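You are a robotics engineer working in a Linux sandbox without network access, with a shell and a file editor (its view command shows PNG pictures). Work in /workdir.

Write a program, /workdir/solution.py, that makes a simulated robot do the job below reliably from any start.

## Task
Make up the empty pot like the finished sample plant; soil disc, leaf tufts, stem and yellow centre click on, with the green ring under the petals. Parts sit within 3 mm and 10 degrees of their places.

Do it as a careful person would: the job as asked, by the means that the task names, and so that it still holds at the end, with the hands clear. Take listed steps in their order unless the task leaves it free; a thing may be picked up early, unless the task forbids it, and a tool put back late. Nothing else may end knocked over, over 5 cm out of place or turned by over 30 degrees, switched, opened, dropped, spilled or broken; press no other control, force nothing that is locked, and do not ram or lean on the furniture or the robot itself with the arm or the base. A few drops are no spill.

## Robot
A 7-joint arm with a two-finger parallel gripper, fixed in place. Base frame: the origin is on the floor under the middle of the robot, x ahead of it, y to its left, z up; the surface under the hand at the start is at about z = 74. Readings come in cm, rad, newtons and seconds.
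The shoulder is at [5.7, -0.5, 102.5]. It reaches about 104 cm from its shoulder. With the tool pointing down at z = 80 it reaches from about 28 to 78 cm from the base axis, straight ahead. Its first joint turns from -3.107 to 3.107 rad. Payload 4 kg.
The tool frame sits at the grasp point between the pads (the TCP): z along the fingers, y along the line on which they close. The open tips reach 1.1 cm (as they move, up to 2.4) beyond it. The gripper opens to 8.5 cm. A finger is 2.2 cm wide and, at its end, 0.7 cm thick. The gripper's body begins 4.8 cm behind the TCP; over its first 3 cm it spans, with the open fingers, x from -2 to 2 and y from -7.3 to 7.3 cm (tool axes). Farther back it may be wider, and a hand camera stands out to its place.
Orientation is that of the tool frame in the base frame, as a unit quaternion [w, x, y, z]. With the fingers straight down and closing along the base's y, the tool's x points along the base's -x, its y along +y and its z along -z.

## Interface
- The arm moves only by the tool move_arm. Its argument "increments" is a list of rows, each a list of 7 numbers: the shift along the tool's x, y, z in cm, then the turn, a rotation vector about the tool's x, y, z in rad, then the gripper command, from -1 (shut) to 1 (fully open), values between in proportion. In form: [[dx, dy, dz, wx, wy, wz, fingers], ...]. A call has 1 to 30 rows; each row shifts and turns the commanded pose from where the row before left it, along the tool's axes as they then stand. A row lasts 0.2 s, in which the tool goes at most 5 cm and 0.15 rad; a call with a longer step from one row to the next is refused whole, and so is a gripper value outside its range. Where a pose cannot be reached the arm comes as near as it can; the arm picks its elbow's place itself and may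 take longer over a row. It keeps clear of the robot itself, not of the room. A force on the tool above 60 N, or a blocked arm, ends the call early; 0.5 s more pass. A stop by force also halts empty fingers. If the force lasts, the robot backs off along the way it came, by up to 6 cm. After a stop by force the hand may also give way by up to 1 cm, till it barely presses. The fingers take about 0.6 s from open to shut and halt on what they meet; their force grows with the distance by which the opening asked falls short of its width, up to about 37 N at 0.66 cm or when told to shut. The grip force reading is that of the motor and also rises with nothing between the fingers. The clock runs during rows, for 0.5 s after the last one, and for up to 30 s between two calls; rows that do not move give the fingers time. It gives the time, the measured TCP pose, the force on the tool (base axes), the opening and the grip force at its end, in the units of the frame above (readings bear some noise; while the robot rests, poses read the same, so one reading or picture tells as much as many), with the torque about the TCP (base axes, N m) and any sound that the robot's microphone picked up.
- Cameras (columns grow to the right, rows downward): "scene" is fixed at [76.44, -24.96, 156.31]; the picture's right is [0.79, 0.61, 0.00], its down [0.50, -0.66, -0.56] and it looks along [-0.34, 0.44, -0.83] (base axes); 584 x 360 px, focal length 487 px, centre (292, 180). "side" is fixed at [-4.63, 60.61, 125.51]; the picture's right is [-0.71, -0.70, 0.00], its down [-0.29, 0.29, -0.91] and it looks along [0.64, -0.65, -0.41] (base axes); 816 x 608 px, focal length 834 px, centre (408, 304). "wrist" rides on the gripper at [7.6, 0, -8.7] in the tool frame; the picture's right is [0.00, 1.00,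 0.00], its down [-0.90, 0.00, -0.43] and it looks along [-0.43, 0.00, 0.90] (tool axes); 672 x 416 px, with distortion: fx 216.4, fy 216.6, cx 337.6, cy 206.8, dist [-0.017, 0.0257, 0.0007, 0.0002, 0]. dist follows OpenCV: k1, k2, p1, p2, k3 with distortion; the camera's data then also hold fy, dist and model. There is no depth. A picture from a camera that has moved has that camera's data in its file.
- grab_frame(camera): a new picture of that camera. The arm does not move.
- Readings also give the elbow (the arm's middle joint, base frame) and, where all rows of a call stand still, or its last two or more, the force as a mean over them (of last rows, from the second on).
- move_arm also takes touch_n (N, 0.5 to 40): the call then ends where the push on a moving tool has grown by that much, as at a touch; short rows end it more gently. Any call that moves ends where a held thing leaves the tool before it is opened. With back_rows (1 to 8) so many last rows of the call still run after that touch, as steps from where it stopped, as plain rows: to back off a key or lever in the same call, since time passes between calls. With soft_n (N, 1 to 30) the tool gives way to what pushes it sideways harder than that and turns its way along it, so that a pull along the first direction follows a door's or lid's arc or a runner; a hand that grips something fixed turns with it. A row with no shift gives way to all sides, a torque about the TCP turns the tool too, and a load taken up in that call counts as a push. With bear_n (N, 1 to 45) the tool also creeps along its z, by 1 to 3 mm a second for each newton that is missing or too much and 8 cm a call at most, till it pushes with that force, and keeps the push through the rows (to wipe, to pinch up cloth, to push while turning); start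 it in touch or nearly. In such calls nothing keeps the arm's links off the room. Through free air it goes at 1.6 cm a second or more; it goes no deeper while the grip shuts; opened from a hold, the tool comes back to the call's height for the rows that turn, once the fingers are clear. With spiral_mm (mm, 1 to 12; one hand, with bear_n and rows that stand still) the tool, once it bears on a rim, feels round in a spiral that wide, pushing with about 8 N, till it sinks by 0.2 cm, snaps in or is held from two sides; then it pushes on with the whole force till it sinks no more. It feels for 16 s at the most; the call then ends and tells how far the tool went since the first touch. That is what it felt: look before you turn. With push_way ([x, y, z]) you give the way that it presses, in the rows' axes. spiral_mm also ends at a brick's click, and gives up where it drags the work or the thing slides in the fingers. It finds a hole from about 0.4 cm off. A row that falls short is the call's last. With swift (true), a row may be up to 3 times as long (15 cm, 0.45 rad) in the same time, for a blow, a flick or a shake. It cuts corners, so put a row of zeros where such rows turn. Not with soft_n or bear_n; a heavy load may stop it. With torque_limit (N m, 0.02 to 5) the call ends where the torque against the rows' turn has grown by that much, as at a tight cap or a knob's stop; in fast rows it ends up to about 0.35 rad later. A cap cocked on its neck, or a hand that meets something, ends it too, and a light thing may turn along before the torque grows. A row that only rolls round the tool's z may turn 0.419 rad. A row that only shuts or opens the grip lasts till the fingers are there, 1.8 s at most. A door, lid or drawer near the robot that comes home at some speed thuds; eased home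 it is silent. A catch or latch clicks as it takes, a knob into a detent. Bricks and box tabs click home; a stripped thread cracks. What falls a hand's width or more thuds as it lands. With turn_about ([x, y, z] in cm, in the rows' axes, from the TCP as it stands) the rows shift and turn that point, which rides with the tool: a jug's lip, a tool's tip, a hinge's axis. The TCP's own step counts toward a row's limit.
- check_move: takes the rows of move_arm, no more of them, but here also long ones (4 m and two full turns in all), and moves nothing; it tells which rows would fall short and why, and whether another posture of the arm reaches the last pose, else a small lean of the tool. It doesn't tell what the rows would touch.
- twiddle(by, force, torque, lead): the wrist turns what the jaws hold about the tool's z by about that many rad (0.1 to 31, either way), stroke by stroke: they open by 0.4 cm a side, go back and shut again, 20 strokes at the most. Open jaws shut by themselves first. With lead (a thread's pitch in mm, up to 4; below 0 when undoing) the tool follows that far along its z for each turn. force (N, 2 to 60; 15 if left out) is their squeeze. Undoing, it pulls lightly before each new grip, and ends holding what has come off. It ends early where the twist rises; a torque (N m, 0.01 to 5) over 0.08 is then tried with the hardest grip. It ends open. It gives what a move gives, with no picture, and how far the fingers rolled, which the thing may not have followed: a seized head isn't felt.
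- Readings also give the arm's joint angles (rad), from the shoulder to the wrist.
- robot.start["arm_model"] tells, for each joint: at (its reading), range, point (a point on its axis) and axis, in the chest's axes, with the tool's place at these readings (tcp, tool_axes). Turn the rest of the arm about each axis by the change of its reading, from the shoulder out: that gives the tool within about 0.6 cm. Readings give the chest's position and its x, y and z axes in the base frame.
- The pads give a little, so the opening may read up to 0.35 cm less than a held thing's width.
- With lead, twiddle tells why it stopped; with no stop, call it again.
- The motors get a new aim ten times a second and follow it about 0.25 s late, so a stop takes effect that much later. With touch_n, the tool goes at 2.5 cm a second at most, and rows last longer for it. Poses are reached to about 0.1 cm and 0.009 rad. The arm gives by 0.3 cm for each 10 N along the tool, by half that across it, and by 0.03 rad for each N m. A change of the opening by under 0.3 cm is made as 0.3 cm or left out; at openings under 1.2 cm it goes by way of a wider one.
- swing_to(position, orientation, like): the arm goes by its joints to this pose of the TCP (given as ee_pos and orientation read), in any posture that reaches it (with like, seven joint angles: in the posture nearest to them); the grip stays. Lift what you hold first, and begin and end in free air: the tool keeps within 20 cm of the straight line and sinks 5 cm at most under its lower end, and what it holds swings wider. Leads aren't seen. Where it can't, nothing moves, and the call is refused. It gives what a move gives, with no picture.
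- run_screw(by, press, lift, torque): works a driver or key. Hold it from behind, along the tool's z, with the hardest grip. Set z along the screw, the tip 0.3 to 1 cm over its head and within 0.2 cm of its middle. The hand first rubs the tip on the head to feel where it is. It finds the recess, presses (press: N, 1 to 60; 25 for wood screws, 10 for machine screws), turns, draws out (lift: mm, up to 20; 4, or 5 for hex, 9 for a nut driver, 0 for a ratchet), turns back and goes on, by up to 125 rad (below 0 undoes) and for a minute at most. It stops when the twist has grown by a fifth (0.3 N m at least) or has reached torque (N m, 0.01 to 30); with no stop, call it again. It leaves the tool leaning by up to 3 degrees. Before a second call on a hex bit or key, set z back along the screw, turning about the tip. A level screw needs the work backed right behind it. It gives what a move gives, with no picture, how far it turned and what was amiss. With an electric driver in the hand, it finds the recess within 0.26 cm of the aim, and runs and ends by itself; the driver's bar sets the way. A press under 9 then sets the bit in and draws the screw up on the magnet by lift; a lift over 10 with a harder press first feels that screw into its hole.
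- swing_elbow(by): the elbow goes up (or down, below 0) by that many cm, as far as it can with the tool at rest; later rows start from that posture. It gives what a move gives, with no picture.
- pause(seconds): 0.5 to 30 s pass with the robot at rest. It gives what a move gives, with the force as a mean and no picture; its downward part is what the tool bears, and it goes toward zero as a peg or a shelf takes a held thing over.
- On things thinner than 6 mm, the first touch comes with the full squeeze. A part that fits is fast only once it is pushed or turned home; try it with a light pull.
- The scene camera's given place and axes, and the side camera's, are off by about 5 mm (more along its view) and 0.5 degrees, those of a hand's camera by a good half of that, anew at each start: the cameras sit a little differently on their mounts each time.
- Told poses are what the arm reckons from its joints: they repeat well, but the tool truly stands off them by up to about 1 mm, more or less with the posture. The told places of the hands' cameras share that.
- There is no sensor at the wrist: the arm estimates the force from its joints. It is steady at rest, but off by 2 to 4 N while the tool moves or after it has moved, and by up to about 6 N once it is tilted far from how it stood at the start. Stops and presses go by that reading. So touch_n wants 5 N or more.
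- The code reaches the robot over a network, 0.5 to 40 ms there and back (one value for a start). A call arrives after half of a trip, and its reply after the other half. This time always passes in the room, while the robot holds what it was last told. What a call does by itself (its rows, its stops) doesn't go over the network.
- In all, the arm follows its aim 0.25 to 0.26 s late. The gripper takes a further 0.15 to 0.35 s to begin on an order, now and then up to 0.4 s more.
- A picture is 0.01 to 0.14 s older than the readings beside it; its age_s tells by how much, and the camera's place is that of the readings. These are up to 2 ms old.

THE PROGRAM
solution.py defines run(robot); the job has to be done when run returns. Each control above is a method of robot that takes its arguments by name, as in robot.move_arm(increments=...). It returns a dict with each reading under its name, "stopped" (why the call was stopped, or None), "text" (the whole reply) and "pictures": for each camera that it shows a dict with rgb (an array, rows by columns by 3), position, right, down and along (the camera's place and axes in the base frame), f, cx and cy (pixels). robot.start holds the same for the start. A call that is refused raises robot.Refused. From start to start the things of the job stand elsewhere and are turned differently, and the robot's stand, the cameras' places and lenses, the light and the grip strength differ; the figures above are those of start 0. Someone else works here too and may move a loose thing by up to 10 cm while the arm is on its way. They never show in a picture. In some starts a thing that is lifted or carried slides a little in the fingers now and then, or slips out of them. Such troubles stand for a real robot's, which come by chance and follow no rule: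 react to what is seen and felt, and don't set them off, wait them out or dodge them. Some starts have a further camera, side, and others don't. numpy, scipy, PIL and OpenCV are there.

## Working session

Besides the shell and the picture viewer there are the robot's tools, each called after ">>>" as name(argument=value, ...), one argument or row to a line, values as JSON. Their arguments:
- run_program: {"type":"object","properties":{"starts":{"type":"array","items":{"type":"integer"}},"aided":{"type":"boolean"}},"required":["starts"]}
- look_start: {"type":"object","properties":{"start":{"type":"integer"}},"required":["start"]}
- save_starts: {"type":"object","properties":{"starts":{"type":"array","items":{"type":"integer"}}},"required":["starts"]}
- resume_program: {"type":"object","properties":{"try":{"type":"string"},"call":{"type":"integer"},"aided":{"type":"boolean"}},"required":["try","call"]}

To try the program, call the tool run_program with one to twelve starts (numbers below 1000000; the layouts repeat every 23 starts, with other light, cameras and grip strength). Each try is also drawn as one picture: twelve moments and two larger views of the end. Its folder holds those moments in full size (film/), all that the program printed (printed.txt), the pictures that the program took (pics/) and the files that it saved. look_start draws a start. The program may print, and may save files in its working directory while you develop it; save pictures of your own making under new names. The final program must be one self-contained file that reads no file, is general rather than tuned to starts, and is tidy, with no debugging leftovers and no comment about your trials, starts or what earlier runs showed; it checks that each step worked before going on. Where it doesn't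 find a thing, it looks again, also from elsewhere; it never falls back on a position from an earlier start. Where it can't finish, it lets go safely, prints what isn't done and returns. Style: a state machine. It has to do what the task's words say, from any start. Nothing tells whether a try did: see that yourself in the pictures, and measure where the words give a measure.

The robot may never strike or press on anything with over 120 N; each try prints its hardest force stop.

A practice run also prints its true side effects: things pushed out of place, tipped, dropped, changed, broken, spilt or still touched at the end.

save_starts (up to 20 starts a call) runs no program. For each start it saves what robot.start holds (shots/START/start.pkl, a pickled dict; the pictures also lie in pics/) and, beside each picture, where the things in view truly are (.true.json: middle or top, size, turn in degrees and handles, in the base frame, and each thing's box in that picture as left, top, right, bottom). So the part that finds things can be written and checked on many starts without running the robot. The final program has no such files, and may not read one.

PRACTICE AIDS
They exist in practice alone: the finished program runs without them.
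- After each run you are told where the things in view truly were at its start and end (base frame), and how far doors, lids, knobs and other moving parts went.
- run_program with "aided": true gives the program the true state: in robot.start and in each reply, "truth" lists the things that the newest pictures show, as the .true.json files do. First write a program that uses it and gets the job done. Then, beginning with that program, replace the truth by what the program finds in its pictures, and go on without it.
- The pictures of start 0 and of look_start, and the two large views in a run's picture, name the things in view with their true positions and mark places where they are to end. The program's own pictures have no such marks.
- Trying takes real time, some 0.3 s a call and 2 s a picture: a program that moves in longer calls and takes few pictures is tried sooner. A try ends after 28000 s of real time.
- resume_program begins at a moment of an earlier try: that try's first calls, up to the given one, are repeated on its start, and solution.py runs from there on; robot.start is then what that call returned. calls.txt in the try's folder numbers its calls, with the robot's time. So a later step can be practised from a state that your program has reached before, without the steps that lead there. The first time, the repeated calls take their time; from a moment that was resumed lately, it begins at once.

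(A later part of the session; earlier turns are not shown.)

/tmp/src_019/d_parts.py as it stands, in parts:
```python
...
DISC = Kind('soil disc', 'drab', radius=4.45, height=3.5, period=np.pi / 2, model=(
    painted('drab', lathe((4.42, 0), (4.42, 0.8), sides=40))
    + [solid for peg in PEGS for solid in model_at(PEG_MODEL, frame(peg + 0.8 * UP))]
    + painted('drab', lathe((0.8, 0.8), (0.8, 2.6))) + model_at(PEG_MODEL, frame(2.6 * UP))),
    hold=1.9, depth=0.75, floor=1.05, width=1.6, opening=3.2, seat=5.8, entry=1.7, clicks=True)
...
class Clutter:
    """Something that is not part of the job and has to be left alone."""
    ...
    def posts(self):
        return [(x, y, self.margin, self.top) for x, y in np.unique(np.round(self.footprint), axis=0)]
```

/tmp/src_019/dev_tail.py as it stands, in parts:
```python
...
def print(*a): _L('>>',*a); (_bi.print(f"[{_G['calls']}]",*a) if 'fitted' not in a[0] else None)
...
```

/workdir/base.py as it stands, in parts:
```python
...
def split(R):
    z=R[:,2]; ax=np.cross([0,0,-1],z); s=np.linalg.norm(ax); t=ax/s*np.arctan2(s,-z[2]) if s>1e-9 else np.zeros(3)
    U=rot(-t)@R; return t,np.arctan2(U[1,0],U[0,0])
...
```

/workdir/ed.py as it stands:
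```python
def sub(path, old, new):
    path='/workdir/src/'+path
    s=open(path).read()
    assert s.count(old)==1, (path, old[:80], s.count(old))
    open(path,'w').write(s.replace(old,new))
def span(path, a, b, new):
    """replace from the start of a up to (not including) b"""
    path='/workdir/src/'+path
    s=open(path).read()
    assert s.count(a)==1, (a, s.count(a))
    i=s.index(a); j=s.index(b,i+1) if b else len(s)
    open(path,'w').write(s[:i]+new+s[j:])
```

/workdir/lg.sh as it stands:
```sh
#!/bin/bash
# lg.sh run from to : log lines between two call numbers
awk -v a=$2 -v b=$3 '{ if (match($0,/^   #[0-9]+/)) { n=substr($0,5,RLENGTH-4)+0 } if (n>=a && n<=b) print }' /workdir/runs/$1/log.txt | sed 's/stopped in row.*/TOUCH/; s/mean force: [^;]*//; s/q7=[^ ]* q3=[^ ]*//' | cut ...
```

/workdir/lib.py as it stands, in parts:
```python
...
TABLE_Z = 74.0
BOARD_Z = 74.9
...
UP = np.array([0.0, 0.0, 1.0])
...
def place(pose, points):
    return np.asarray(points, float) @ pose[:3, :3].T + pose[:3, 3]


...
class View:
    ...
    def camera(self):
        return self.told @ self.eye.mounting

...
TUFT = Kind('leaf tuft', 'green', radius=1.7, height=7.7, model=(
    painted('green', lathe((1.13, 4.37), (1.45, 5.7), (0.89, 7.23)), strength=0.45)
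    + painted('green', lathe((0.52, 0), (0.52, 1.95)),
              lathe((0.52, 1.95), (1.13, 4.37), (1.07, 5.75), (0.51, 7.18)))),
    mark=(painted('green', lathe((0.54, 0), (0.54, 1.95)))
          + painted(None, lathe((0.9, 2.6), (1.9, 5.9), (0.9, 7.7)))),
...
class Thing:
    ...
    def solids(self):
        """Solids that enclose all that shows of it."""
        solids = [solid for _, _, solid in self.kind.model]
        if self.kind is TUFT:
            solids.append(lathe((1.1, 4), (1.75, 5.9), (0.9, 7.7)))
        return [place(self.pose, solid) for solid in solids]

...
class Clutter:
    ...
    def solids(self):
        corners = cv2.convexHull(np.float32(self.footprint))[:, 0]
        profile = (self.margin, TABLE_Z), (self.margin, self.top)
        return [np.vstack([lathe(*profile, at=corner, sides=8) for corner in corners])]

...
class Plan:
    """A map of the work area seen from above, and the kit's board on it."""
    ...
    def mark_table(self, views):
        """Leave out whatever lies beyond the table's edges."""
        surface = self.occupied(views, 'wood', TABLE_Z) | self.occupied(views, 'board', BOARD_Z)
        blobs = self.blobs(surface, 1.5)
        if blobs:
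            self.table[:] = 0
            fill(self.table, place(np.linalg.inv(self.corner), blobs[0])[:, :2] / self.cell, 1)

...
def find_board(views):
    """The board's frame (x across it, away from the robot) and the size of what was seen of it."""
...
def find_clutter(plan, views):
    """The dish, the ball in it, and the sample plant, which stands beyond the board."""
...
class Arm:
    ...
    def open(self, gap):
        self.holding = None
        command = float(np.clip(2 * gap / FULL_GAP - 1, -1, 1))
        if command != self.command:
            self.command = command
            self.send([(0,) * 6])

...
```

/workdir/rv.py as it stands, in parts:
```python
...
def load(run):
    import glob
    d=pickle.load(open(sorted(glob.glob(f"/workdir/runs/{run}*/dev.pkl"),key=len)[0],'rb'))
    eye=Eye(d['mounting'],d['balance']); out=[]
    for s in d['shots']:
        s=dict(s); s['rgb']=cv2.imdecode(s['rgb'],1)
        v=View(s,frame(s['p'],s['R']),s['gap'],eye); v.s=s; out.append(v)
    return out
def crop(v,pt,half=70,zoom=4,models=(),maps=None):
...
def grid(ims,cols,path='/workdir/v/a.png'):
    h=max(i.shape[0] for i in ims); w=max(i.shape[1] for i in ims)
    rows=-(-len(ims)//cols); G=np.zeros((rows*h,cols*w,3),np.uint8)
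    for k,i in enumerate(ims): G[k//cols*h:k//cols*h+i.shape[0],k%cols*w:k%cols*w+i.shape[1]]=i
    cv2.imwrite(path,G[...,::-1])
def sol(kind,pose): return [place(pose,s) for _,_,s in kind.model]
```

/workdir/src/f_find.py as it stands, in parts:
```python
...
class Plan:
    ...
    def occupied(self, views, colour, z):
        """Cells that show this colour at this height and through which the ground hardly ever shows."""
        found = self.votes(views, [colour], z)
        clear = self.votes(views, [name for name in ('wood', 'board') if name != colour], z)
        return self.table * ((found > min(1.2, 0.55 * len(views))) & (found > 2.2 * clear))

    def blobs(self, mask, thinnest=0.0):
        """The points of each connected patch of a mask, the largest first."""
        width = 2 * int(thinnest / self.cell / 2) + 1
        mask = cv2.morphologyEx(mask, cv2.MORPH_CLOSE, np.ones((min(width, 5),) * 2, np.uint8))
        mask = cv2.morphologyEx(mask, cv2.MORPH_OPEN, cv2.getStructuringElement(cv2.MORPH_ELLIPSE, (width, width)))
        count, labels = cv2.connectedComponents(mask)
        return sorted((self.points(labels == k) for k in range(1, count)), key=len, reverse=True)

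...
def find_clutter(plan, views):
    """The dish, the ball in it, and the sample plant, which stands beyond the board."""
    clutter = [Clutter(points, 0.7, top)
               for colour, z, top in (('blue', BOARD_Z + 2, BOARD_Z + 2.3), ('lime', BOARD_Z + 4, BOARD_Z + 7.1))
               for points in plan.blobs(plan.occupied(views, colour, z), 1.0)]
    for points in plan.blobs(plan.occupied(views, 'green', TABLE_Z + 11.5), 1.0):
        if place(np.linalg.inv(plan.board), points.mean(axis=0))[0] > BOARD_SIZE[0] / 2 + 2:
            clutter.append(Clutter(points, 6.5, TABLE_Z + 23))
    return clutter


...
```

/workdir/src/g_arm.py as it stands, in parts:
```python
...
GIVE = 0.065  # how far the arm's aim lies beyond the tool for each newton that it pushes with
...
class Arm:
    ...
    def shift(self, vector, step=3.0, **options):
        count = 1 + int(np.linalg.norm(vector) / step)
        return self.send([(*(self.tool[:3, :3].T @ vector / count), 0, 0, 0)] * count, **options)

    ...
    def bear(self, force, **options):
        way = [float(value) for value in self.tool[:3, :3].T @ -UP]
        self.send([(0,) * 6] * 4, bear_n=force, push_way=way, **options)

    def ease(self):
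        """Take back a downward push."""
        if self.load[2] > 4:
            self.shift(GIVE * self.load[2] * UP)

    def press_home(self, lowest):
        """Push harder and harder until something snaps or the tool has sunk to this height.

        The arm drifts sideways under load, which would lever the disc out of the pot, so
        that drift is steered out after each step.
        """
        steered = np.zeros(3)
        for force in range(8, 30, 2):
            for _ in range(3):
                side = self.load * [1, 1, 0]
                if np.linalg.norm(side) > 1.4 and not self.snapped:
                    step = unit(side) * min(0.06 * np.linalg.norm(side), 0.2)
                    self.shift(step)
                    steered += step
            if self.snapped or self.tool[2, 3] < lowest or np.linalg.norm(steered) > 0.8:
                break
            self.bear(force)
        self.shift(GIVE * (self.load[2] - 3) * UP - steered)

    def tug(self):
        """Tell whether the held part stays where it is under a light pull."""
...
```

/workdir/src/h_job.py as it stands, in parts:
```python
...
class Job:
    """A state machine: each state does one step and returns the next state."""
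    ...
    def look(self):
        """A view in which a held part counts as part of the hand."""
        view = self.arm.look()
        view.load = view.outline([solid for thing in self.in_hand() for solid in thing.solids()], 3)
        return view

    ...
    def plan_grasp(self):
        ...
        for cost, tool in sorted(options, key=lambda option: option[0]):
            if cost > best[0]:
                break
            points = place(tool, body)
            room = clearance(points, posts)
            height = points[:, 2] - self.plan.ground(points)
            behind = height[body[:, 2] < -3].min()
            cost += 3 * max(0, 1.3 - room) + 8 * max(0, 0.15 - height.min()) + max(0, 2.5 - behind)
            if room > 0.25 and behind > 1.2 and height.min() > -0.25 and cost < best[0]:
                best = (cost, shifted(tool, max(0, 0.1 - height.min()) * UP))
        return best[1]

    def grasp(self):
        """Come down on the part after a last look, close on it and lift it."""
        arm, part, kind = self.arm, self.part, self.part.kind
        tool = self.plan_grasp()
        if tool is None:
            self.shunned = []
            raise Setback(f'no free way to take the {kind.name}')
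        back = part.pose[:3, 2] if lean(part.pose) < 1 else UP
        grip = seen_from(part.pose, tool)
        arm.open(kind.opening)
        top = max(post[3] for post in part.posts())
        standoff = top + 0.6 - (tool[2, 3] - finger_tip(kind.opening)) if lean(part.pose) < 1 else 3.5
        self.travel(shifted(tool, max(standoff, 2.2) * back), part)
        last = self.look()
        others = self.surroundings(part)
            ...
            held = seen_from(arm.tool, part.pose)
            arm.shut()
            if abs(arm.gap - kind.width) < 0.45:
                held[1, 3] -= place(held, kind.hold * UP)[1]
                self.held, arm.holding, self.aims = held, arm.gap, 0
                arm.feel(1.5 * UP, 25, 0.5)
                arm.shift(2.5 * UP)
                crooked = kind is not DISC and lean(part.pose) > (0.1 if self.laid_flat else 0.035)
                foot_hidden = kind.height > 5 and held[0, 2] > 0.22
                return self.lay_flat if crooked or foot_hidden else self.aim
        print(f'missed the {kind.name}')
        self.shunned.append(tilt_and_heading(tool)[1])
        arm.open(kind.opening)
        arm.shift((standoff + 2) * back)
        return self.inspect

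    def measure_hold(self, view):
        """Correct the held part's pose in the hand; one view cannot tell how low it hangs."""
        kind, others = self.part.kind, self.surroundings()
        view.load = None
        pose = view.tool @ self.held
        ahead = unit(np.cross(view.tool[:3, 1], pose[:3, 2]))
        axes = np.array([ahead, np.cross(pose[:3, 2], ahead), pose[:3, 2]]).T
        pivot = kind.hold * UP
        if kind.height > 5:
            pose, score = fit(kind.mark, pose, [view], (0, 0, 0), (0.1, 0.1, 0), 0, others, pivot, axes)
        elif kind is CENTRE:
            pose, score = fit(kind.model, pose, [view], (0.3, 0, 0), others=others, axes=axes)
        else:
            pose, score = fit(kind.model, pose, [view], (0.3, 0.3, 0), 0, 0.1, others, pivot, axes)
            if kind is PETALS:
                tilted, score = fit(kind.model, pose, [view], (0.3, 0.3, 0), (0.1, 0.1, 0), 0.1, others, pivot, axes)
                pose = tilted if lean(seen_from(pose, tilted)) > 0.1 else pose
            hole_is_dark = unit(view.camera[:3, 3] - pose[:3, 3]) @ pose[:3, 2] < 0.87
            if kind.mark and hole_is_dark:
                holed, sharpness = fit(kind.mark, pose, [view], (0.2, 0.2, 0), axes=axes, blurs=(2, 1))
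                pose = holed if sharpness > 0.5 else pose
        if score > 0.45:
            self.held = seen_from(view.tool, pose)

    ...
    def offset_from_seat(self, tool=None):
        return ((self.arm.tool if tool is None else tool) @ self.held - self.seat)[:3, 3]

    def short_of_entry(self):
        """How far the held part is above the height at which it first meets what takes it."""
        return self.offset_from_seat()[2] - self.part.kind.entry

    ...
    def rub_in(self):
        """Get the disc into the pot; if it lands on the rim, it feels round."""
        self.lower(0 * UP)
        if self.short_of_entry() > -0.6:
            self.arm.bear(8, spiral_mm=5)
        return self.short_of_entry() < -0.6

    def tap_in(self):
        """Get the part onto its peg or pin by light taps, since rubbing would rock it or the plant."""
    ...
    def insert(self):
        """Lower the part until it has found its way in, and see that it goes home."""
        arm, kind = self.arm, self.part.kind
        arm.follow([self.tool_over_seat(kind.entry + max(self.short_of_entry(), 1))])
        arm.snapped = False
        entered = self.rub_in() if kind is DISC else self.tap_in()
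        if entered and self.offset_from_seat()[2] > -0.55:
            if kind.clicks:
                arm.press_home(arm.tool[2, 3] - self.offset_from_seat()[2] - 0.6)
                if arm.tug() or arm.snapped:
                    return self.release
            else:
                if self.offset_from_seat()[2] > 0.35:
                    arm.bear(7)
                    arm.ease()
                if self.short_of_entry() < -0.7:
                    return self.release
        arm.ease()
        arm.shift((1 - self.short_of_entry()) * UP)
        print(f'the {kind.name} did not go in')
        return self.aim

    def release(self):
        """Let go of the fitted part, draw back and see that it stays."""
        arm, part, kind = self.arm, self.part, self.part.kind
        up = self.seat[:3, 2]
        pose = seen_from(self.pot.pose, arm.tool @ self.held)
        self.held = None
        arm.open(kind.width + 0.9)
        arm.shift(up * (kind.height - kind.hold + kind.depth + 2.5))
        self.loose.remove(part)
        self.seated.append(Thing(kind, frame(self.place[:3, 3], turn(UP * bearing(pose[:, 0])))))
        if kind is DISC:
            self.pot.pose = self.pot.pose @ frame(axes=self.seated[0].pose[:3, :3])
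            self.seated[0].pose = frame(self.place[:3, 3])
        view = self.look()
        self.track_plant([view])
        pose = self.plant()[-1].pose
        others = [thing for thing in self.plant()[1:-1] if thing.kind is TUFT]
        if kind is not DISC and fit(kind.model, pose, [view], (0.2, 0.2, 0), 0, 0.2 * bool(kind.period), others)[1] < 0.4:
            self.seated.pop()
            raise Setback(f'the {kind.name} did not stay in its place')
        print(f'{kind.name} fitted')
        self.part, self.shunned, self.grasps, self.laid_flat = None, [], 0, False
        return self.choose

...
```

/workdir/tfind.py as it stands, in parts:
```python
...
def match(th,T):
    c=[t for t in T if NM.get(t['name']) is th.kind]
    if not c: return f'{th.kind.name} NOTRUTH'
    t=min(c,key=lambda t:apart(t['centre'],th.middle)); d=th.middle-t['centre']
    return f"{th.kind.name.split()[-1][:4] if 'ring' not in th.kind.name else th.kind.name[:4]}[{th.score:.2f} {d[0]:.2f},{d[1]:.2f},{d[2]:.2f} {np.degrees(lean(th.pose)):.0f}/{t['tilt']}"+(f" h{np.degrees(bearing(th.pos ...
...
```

```bash
cd /workdir && cat > summ2.py <<'E'
"""compact verdict per try: snaps, pops, taps, side force, messages"""
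import sys,re,glob
for d in sorted(sum((glob.glob(f"/workdir/runs/{a}"+("" if "start" in a else "*")) for a in sys.argv[1:]),[]),key=lambda d:(d.split('_')[0],int(d.split('start')[1]))):
    st='';part='';taps={};snaps=[];msgs=[];side={};n=0;key=None;call=0;flats=0
    for l in open(d+'/log.txt'):
        m=re.match(r'   #(\d+)',l)
        if m: call=int(m[1])
        if l.startswith('=='):
            st=l.split()[1]
            if st=='lay_flat': msgs.append(f'#{call}:flat')
        elif l.startswith('>>'):
            if 'fitted' in l: n+=1
            elif 'made up' not in l: msgs.append(f'#{call}:'+l[3:].strip())
        elif st=='insert' and ' rel ' in l:
            F=[float(x) for x in re.search(r'F\[(.*?)\]',l)[1].split(',')]
            side[n]=max(side.get(n,0),(F[0]**2+F[1]**2)**.5)
            if 'touch_n' in l: taps[n]=taps.get(n,0)+1
            if 'heard' in l:
                h=l.split('heard: ')[1].strip(); snaps.append(f'{F[2]:.0f}' if h=='snap' else h.upper()+f'#{call}')
        elif 'heard' in l: msgs.append(f'#{call}:{st}:'+l.split('heard: ')[1].strip().upper())
        elif 'Traceback' in l: msgs.append('TRACEBACK')
    print(d.split('/')[-1],'fitted',n,'taps',' '.join(str(taps.get(k,0)) for k in range(9)),'| snaps',' '.join(snaps),'| side stem %.1f centre %.1f'%(side.get(5,0),side.get(8,0)),'|','; '.join(msgs)[:700])
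E
python3 summ2.py 020_start0 020_start1 020_start2 020_start3 020_start4 020_start16 021; python3 brief.py 021_start7 | cut -c1-500
```

```text
020_start0 fitted 9 taps 1 1 1 1 1 1 1 1 7 | snaps 15 17 17 13 15 14 18 | side stem 1.8 centre 2.1 | #233:flat; #277:flat
020_start1 fitted 9 taps 1 1 1 1 1 1 7 3 18 | snaps 16 18 15 14 16 15 16 | side stem 1.9 centre 3.6 | #362:the yellow centre did not go in
020_start2 fitted 9 taps 1 1 1 1 1 1 1 1 2 | snaps 13 15 15 13 18 14 16 | side stem 2.6 centre 2.9 | #284:inspect: the yellow centre is not where it was
020_start3 fitted 9 taps 1 4 1 1 1 1 1 1 1 | snaps 17 15 16 15 16 15 17 | side stem 2.7 centre 2.9 | #99:the leaf tuft did not go in; #132:the leaf tuft did not go in; #159:the leaf tuft did not go in; #159:flat; #206:flat; #406:flat
020_start4 fitted 9 taps 1 1 1 1 1 1 5 2 5 | snaps 18 18 13 15 16 15 16 | side stem 2.4 centre 3.1 | 
020_start16 fitted 9 taps 1 1 1 1 1 1 5 1 2 | snaps 14 14 13 11 13 15 16 | side stem 3.5 centre 2.7 | 
021_start6 fitted 9 taps 1 1 1 4 17 1 1 1 1 | snaps 16 13 14 15 14 15 16 | side stem 2.5 centre 2.2 | 
021_start7 fitted 9 taps 1 1 7 1 1 2 1 1 1 | snaps 14 12 14 12 16 14 17 | side stem 3.6 centre 3.0 | #141:the leaf tuft did not go in; #170:the leaf tuft did not go in; #198:the leaf tuft did not go in; #198:flat; #215:flat; #300:flat; #301:lay_flat: the part slipped out of the fingers; #332:flat; #423:flat
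021_start9 fitted 9 taps 1 1 6 1 1 1 2 1 2 | snaps 15 14 14 14 16 13 14 | side stem 2.1 centre 3.8 | #239:grasp: no free way to take the green ring
021_start13 fitted 9 taps 1 2 1 1 4 1 1 2 1 | snaps 15 16 17 11 15 14 15 | side stem 3.4 centre 2.8 | #179:flat
021_start18 fitted 9 taps 1 1 1 1 1 2 2 2 1 | snaps 16 11 13 13 11 12 13 | side stem 1.8 centre 2.6 | 
021_start19 fitted 9 taps 1 1 1 1 1 2 1 2 1 | snaps 14 15 19 14 10 13 15 | side stem 3.0 centre 4.0 | 
021_start20 fitted 9 taps 1 2 2 2 1 1 2 1 1 | snaps 15 16 18 17 16 15 13 | side stem 2.5 centre 2.7 | #173:flat
021_start21 fitted 9 taps 1 1 1 1 1 3 2 1 1 | snaps 14 15 14 13 12 16 15 | side stem 2.4 centre 3.1 | #46:missed the soil disc
021_start22 fitted 9 taps 1 1 1 1 1 1 1 2 1 | snaps 15 14 15 14 14 15 16 | side stem 2.2 centre 1.9 | 
##### 021_start7
survey  #4
inspect soil disc #22 e[-0.05 -0. 0.05] lean 0/0 | AIM (0.05 -0.00|0.14) SNAP@14 side3.6
inspect leaf tuft #57 e[-0.06 0.09 0.05] lean 0/0 | AIM (0.02 -0.02|0.13) SNAP@12 side3.2
inspect leaf tuft #87 e[-0. -0.01 0.05] lean 0/0 | AIM (0.00 0.01|0.78) (-0.03 -0.11|0.90) (-0.17 -0.00|0.94) (-0.06 0.29|0.01) !!the leaf tuft did not go in!! | AIM (0.00 -0.05|-0.15) !!the leaf tuft did not go in!! | AIM (-0.04 0.01|-0.18) !!the leaf tuft did not go in!! | AIM
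lay_flat leaf tuft #198
inspect leaf tuft #203 e[ 0.11 0.21 -0.29] lean 78/80
lay_flat leaf tuft #215
inspect leaf tuft #220 e[-0.02 -0.06 0.05] lean 0/0 | AIM (0.00 0.11|0.14) SNAP@14 side3.8
inspect leaf tuft #253 e[-0.07 0.05 0.05] lean 0/0 | AIM (-0.03 0.07|0.18) SNAP@12 side4.9
inspect leaf tuft #287 e[-0.03 0.01 0.05] lean 0/0
lay_flat leaf tuft #300 !!lay_flat: the part slipped out of the fingers!!
recover leaf tuft #301
survey leaf tuft #302
inspect leaf tuft #316 e[ 0.06 0.07 -0.15] lean 87/88
lay_flat leaf tuft #332
inspect leaf tuft #337 e[-0.15 0.08 0.05] lean 0/0 | AIM (-0.01 0.01|0.29) SNAP@16 side3.1
inspect stem #369 e[-0.06 -0.01 0.03] lean 0/0 | AIM (0.05 0.03|0.89) (-0.08 -0.06|0.21) SNAP@14 side2.3
inspect green ring #407 e[ 0.02 -0.05 0.02] lean 90/90
lay_flat green ring #423
inspect green ring #429 e[0.04 0. 0. ] lean 0/0 | AIM (-0.04 -0.06|0.02)
inspect petal ring #451 e[ 0.03 -0.01 -0.05] lean 0/0 | AIM (0.03 0.01|-0.04)
inspect yellow centre #476 e[ 0.01 -0.02 -0.02] lean 0/0 | AIM (0.01 -0.02|0.10) SNAP@17 side3.0 !!the plant is made up!!
```

```bash
cd /workdir && python3 brief.py 021_start6 021_start9 021_start13 | grep -E "tuft.*\(.*\(.*\(|ring|###" | cut -c1-520; ./lg.sh 021_start7 96 120 180 | grep -v "r  \[" ; cat > /tmp/t1.py <<'E'
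import sys; sys.path.insert(0,'/workdir')
from rv import *
import re
ims=[]
for run,n in (('021_start7',1),('021_start7',2),('021_start6',3),('021_start6',2),('021_start9',1),('021_start13',3)):
    V=load(run)
    v=[v for v in V if v.s['tag']=='aim' and v.s['kind']=='leaf tuft'][n]
    j=Job.__new__(Job); j.part=Thing(TUFT,np.eye(4)); j.held=v.s['held']; j.pot=None; j.loose=[]; j.clutter=[]
    j.measure_hold(v); pose=v.tool@j.held
    M=[(sol(TUFT,pose)[1:2],(255,0,0))]
    s=place(pose,[0,0,0])
    im=crop(v,s,60,4,M); cv2.putText(im,run[4:]+' '+str(v.s['call']),(5,20),0,.7,(255,0,0),2); ims.append(im)
    print(run,v.s['call'],v.s['held'][:3,3],j.held[:3,3],j.held[:3,2])
grid(ims,3)
E
python3 /tmp/t1.py
```

```text
##### 021_start13
inspect leaf tuft #184 e[ 0.12 -0.03 0.05] lean 0/0 | AIM (0.04 0.02|0.79) (0.02 0.02|0.87) (-0.09 -0.10|1.03) (-0.06 0.04|0.30) SNAP@15 side3.4
inspect green ring #263 e[0.07 0.01 0. ] lean 0/0 | AIM (0.02 0.03|-0.05)
inspect petal ring #286 e[ 0.09 0.02 -0.05] lean 0/0 | AIM (-0.01 0.01|1.52) (-0.07 0.01|0.17)
##### 021_start6
inspect leaf tuft #133 e[ 0.05 -0.02 0.05] lean 0/0 | AIM (0.07 -0.03|0.98) (-0.09 0.04|0.95) (-0.06 -0.20|0.96) (0.07 0.19|0.20) SNAP@15 side3.3
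inspect leaf tuft #173 e[ 0.04 -0.02 0.05] lean 0/0 | AIM (-0.07 -0.00|1.01) (0.07 -0.06|0.93) (0.05 0.05|0.92) (-0.04 0.18|0.91) (-0.06 -0.18|0.91) (0.21 0.11|0.94) (-0.13 0.09|0.94) (0.24 0.02|0.92) (0.16 -0.19|0.93) (-0.19 -0.08|0.94) (0.06 0.23|0.94) (-0.27 0.16|0.94) (-0.04 -0.23|0.95) (-0.25 0.04|0.90) (-0.20 -0.24|0.92) (-0.22 0.31|0.93) (0.25 -0.03|0.16) SNAP@14 side2.8
inspect green ring #293 e[0.05 0.12 0. ] lean 0/0 | AIM (0.02 0.02|0.06)
inspect petal ring #318 e[ 0.04 -0.01 -0.05] lean 0/0 | AIM (-0.00 -0.02|0.01)
##### 021_start9
inspect leaf tuft #87 e[-0.01 0.03 0.05] lean 0/0 | AIM (-0.05 -0.02|0.94) (0.06 0.03|0.95) (0.07 -0.17|0.94) (-0.06 0.10|0.95) (-0.19 -0.13|0.95) (0.21 -0.00|0.18) SNAP@14 side3.6
inspect green ring #235 e[-0.05 0.03 0. ] lean 0/0 !!grasp: no free way to take the green ring!!
recover green ring #239
survey green ring #240
inspect green ring #253 e[-0.07 0.16 0. ] lean 0/0
inspect green ring #261 e[-0.11 0.16 0. ] lean 0/0 | AIM (0.03 -0.04|2.59) (-0.12 0.03|0.06)
inspect petal ring #289 e[-0.05 0.03 -0.05] lean 0/0 | AIM (-0.04 -0.01|0.01)
   #96 8r {'touch_n': 7} [77.19, -11.77, 82.13] F[1.0, -2.0, -0.8] g5.25   
   #99 4r {'touch_n': 25} [77.19, -11.74, 83.67] F[2.3, -1.4, -1.4] g3.25   
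    held [-1.2   0.    7.13] [ 0.2  -0.   -0.98] leaf tuft [ 77.38 -11.77  82.72] lean 0 h110 err [-0.12  0.03 -0.08] tilt 1
== aim leaf tuft t=150.4 call=100
   #102 pic 24
      fit n=12 v=1 score 0.95 moved [ 0.13 -0.16  0.  ] rot [0.   0.   1.46]
      fit n=1 v=1 score 0.49 moved [-0.03  0.04  0.  ] rot [0. 0. 0.]
      fit n=2 v=1 score 0.58 moved [0.02 0.03 0.  ] rot [ 0.31 -0.2   0.  ]
    held [-1.21 -0.04  7.13] [ 0.2   0.01 -0.98] leaf tuft [65.87  1.47 90.25] lean 0 h-134 err [-0.03  0.07 -0.05] tilt 1
    seat [65.93  1.36 81.5 ] vs pot [-0.03  0.04  0.  ] pot [63.82  3.27 78.65] lean 0 h0 err [ 0.02 -0.13  0.05] tilt 0
== insert leaf tuft t=154.3 call=102
   #107 12r {'touch_n': 5.0} [65.75, 1.5, 89.51] F[-0.8, -1.3, -0.3] g3.25  rel [0.   0.01 0.78] TOUCH
   #110 12r {'touch_n': 5.0} [65.63, 1.55, 89.48] F[-0.4, -0.1, -0.4] g3.25  rel [-0.03 -0.11  0.9 ] TOUCH
   #114 12r {'touch_n': 5.0} [65.58, 1.64, 89.52] F[0.6, -0.6, -1.1] g3.25  rel [-0.17 -0.    0.94] TOUCH
   #117 12r {'touch_n': 5.0} [65.87, 1.78, 88.59] F[2.2, -1.3, 0.5] g3.25  rel [-0.06  0.29  0.01] TOUCH
   #118 4r {'bear_n': 8} [65.91, 1.77, 88.58] F[1.3, 0.2, 7.9] g3.25  rel [-0.05  0.29 -0.  ] 
   #119 4r {'bear_n': 10} [65.9, 1.74, 88.59] F[-0.4, 0.5, 10.5] g3.25  rel [-0.02  0.27  0.01] 
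021_start7 102 [-1.2   0.    7.13] [-1.21 -0.04  7.13] [ 0.2   0.01 -0.98]
021_start7 143 [-1.13 -0.04  6.99] [-1.13 -0.04  6.99] [ 0.2   0.01 -0.98]
021_start6 188 [-1.14  0.01  7.1 ] [-1.14  0.01  7.1 ] [ 0.2  -0.   -0.98]
021_start6 148 [-1.18 -0.04  7.12] [-1.18 -0.04  7.12] [ 0.2   0.01 -0.98]
021_start9 102 [-1.19  0.01  7.09] [-1.19  0.01  7.09] [ 0.2  -0.   -0.98]
021_start13 198 [ 0.02 -0.    7.25] [-0.11 -0.03  7.25] [ 0.02  0.   -1.  ]
```

View /workdir/v/a.png

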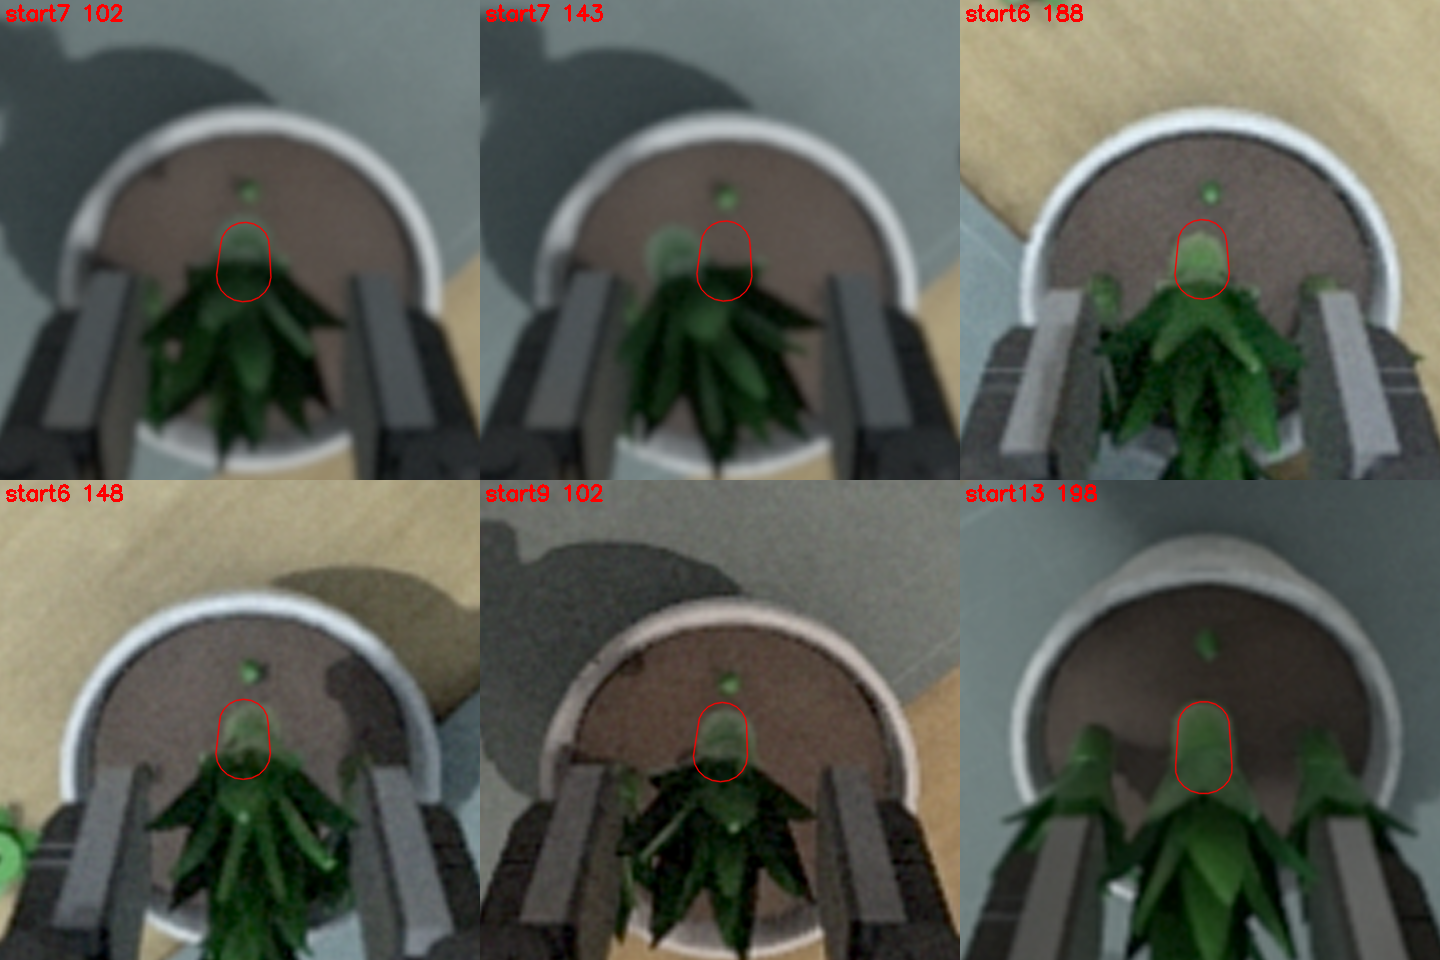

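```bash
cd /workdir && ./lg.sh 021_start9 235 262 170 | grep -v "^   #"; echo; ./lg.sh 021_start21 15 56 170 | grep -v "pic" | tail -32; echo; awk '/^== insert yellow/{p=1} p' runs/021_start19/log.txt | grep "^   #" | sed 's/q7=[^ ]* q3=[^ ]*//; s/mean force: [^;]*//; s/stopped in row.*/TOUCH/' | cut -c1-130 | head -24
```

```text
      fit n=25 v=1 score 0.76 moved [0.09 0.03 0.  ] rot [ 0.    0.   -0.21]
      fit n=4 v=1 score 0.85 moved [-0.06 -0.08  0.  ] rot [0. 0. 0.]
>> stem fitted
== choose  t=328.6 call=235
== inspect green ring t=328.6 call=235
    green ring [ 65.75 -24.37  75.4 ] lean 0 h0 err [-0.05  0.03  0.  ] tilt 0
== grasp green ring t=336.8 call=239
>> grasp: no free way to take the green ring
== recover green ring t=336.8 call=239
== survey green ring t=338.9 call=240
    pot [61.8   5.79 78.65] lean 0 h0 err [0.   0.09 0.05] tilt 0
    petal ring [ 50.92 -15.85  74.75] lean 0 h0 err [ 0.02  0.25 -0.05] tilt 0
    green ring [ 65.8  -24.21  75.4 ] lean 0 h0 err [-0.    0.19  0.  ] tilt 0
    yellow centre [78.44  7.99 75.78] lean 0 h0 err [ 0.04  0.19 -0.02] tilt 0
    cpu 6.0
== choose  t=363.4 call=253
== inspect green ring t=363.4 call=253
    green ring [ 65.73 -24.24  75.4 ] lean 0 h0 err [-0.07  0.16  0.  ] tilt 0
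== grasp green ring t=377.7 call=257
      fit n=7 v=1 score 0.00 moved [0. 0. 0.] rot [0. 0. 0.]
== inspect green ring t=384.1 call=261

   #24 7r {'touch_n': 8} [54.74, 2.87, 78.76] F[0.5, 0.4, -0.9] g0.0   
   #25 17r {'touch_n': 12} [47.97, 3.12, 78.67] F[3.6, 0.4, -1.2] g0.0   
   #26 1r  [50.5, 2.98, 78.55] F[2.0, -0.3, -0.9] g0.0   
   #27 4r  [50.46, 2.97, 88.66] F[0.6, -0.7, -1.0] g0.0   
   #28 12r  [36.69, 9.03, 90.19] F[-0.2, -1.0, -0.2] g0.0   
   #30 9r  [31.2, 2.45, 90.22] F[0.6, 0.5, -0.1] g0.0   
   #32 9r  [37.79, -2.92, 90.16] F[-0.3, -0.1, -0.3] g0.0   
    pot [41.77  3.12 77.75] lean 0 h0 err [0.07 0.02 0.05] tilt 0
== choose  t=79.7 call=33
== inspect soil disc t=79.7 call=33
   #34 17r  [30.13, 20.89, 83.62] F[0.3, -0.7, -0.6] g0.0   
   #36 9r  [28.05, 12.67, 83.49] F[0.8, 1.2, 0.1] g0.0   
   #38 9r  [36.2, 10.47, 83.46] F[0.4, -0.3, -0.5] g0.0   
    soil disc [35.67 17.31 75.75] lean 0 h0 err [-0.03  0.11  0.05] tilt 0
== grasp soil disc t=88.7 call=39
   #40 1r  [36.19, 10.47, 83.48] F[0.3, -0.2, -0.5] g3.2   
   #41 8r  [35.67, 17.39, 80.37] F[0.3, -0.3, 0.3] g3.2   
      fit n=7 v=1 score 0.93 moved [ 0.03 -0.06  0.  ] rot [0. 0. 0.]
   #43 1r  [35.72, 17.22, 80.35] F[0.8, 0.4, 0.1] g3.2   
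   #44 8r {'touch_n': 7} [35.69, 17.17, 77.55] F[1.3, -0.6, 0.2] g3.2   
   #45 1r  [35.69, 17.17, 77.55] F[1.3, -0.7, 0.2] g0.0   
   #46 1r  [35.69, 17.17, 77.55] F[1.3, -0.6, 0.2] g0.0   
>> missed the soil disc
   #47 1r  [35.69, 17.17, 77.55] F[1.3, -0.7, 0.1] g3.2   
   #48 2r  [35.68, 17.23, 82.47] F[1.2, -0.2, -0.3] g3.2   
== inspect soil disc t=99.9 call=48
   #49 11r  [29.06, 15.92, 83.48] F[1.1, 0.0, -1.1] g3.2   
   #51 9r  [33.44, 8.48, 84.56] F[-0.2, -0.3, 1.5] g3.2   
   #53 9r  [40.61, 12.84, 83.37] F[0.6, -1.5, 0.4] g3.2   
    soil disc [27.8  14.17 75.75] lean 0 h0 err [-0.1  -0.03  0.05] tilt 0
== inspect soil disc t=107.5 call=54
   #55 14r  [22.82, 18.51, 83.63] F[1.9, 0.3, -0.2] g3.2   

   #303 2r  [48.05, 20.96, 100.01] F[0.5, -2.1, -0.6] g1.49  rel [-0.01  0.01  2.71] 
   #304 1r  [48.07, 21.0, 98.8] F[0.7, 1.4, -0.2] g1.49  rel [0.02 0.06 1.5 ] 
   #305 1r  [48.11, 20.86, 98.73] F[0.3, 1.5, -1.2] g1.49  rel [-0.01 -0.08  1.43] 
   #306 1r  [48.06, 20.94, 98.78] F[-1.2, 0.8, -0.8] g1.49  rel [-0.01  0.01  1.48] 
   #307 11r {'touch_n': 5.0} [48.09, 20.99, 97.39] F[-1.1, -0.4, 0.0] g1.49  rel [0.03 0.04 0.09] TOUCH
   #308 4r {'bear_n': 8} [48.09, 20.98, 97.37] F[-1.9, 0.3, 7.9] g1.49  rel [0.04 0.04 0.07] 
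   #309 4r {'bear_n': 10} [48.11, 21.01, 97.36] F[-2.6, -0.3, 9.9] g1.49  rel [0.07 0.05 0.06] 
   #310 1r  [48.06, 21.0, 97.36] F[-1.2, 0.7, 10.4] g1.49  rel [0.03 0.06 0.06] 
   #311 4r {'bear_n': 12} [48.08, 20.99, 97.36] F[-2.2, 0.4, 12.7] g1.49  rel [0.04 0.04 0.06] 
   #312 4r {'bear_n': 14} [48.06, 21.0, 97.35] F[-1.6, 0.2, 14.0] g1.49  rel [0.04 0.06 0.05] 
   #313 4r {'bear_n': 16} [48.08, 21.0, 97.27] F[-3.9, 1.0, 15.0] g1.49  rel [ 0.05  0.05 -0.03] ; heard: snap
   #314 1r  [48.05, 21.0, 97.28] F[-1.4, 1.0, 1.9] g1.49  rel [ 0.01  0.05 -0.02] 
   #315 1r  [48.01, 20.99, 97.26] F[-0.7, -0.3, -7.5] g1.49  rel [-0.04  0.07 -0.04] 
   #316 1r  [48.03, 20.97, 97.26] F[-3.5, -0.2, 0.1] g1.49  rel [-0.03  0.03 -0.04] 
   #317 1r  [48.03, 20.94, 97.15] F[-2.4, -1.5, -1.0] g2.39   
   #318 2r  [48.04, 21.01, 100.79] F[-1.2, -1.4, -2.7] g2.39   
   #319 pic 63
   #320 13r  [34.69, 14.19, 108.53] F[1.1, 0.7, 0.4] g2.39   
```

```bash
cd /workdir && cat > /tmp/t1.py <<'E'
import sys; sys.path.insert(0,'/workdir')
from rv import *
V=load('021_start9')
S=[v for v in V if v.s['tag']=='survey']
b,_=find_board(S[:6]); ims=[]
for views in (S[:6],S[6:12]):
    plan=Plan(b,(-45,-55),(35,60),0.3); plan.mark_table(views); cl=find_clutter(plan,views)
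    for c in cl: print(c.top,c.margin,c.footprint.mean(0),c.footprint.min(0),c.footprint.max(0))
    print()
    v=[v for v in V if v.s['kind']=='green ring' and v.s['tag']=='inspect'][1]
    ims.append(crop(v,np.array([65.8,-27,75.4]),120,2,[([s for c in cl for s in c.solids()],(255,0,0))]))
for v in [v for v in V if v.s['kind']=='green ring' and v.s['tag']=='grasp']:
    ims.append(crop(v,np.array([65.8,-24.4,75.4]),120,2,[([s for c in cl for s in c.solids()],(255,0,0))])); print(v.tool[:3,3],v.camera[:3,3])
print([(t['name'],t['centre'],t.get('size')) for t in S[1].s['truth'] if 'dish' in t['name'] or 'ball' in t['name']])
grid(ims,2)
E
python3 /tmp/t1.py
```

```text
77.2 0.7 [ 66.25 -30.77] [ 61.29 -36.64] [ 71.49 -26.44]
82.0 0.7 [ 66.3  -31.87] [ 63.09 -36.04] [ 69.69 -27.34]

77.2 0.7 [ 66.18 -30.78] [ 61.29 -36.64] [ 71.49 -26.44]
82.0 0.7 [ 66.3 -31.9] [ 63.09 -36.04] [ 69.69 -27.64]

[ 65.71 -24.25  79.77] [ 65.14 -32.03  88.95]
[ 65.74 -24.07  79.77] [ 67.12 -30.83  89.7 ]
[('tennis ball', [66.4, -32.0, 78.6], [6.6, 6.6, 6.6]), ('blue odds dish', [66.4, -32.0, 76.0], [10.0, 10.0, 2.2])]
```

View /workdir/v/a.png

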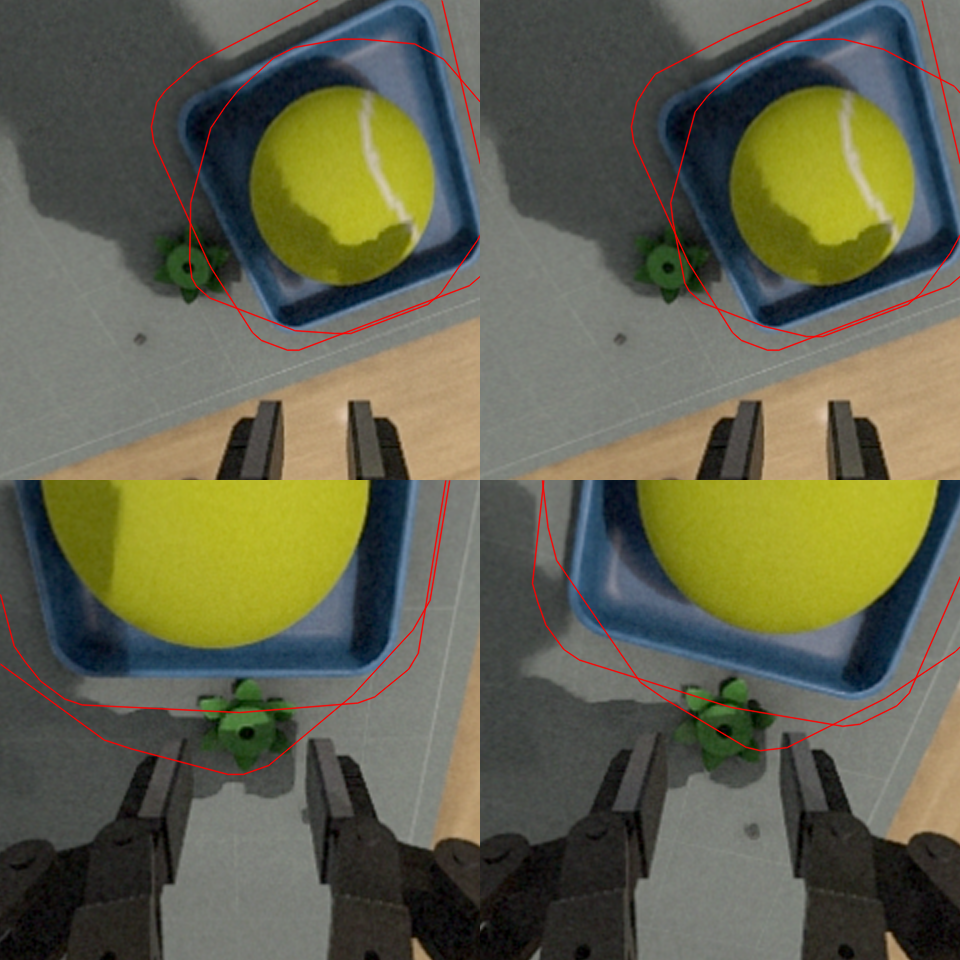

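```bash
cd /workdir && python3 - <<'E'
from ed import *
span('f_find.py','''    clutter = [Clutter(points, 0.7, top)''','''    for points in plan.blobs(plan.occupied(views, 'green', TABLE_Z + 11.5)''','''    clutter = [Clutter(points, 0.4, BOARD_Z + 2.3)
               for points in plan.blobs(plan.occupied(views, 'blue', BOARD_Z + 2), 1.0)]
    for points in plan.blobs(plan.occupied(views, 'lime', BOARD_Z + 4), 2.0):
        width = min(cv2.minAreaRect(np.float32(points[:, :2]))[1])
        clutter.append(Clutter(points.mean(axis=0)[None], width / 2 + 0.6, BOARD_Z + 7.1))
''')
sub('d_parts.py','''        return [(x, y, self.margin, self.top) for x, y in np.unique(np.round(self.footprint), axis=0)]''',
'''        spread = np.unique(np.round(self.footprint / 0.8), axis=0, return_index=True)[1]
        return [(x, y, self.margin, self.top) for x, y in self.footprint[spread]]''')
sub('h_job.py','''            if room > 0.25 and behind > 1.2''','''            cost += 20 * max(0, 0.25 - room)
            if room > -0.3 and behind > 1.2''')
sub('g_arm.py','self.shift(GIVE * (self.load[2] - 3) * UP - steered)','self.shift(GIVE * (self.load[2] - 1.5) * UP - steered)')
sub('h_job.py','''                foot_hidden = kind.height > 5 and held[0, 2] > 0.22
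                return self.lay_flat if crooked or foot_hidden else self.aim
''','''                return self.lay_flat if crooked or self.foot_hidden() else self.aim
''')
sub('h_job.py','''    def measure_hold(self, view):''','''    def foot_hidden(self):
        """Whether a tall part is held at such a pitch that the camera looks along it."""
        return self.part.kind.height > 5 and self.held[0, 2] > 0.15

    def measure_hold(self, view):''')
sub('h_job.py','''        arm, part, kind = self.arm, self.part, self.part.kind
        body, posts = self.body(), self.posts()
        spare =''','''        arm, part, kind = self.arm, self.part, self.part.kind
        if kind.height > 5 and not self.foot_hidden():
            self.measure_hold(self.look())
        body, posts = self.body(), self.posts()
        spare =''')
span('h_job.py','''        arm.snapped = False
''','''    def release(self):''','''        arm.snapped = False
        entered = (self.rub_in() if kind is DISC else self.tap_in()) and self.offset_from_seat()[2] > -0.55
        if entered and kind.clicks:
            arm.press_home(arm.tool[2, 3] - self.offset_from_seat()[2] - 0.6)
            if arm.snapped or arm.tug():
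                return self.release
        elif entered:
            if self.offset_from_seat()[2] > 0.35:
                arm.bear(7)
                arm.ease()
            if self.short_of_entry() < -0.7:
                return self.release
        arm.ease()
        arm.shift((1.5 - self.short_of_entry()) * UP)
        print(f'the {kind.name} did not go in')
        return self.lay_flat if entered else self.aim

''')
E
python3 build.py dev
```

```text
(no output)
```

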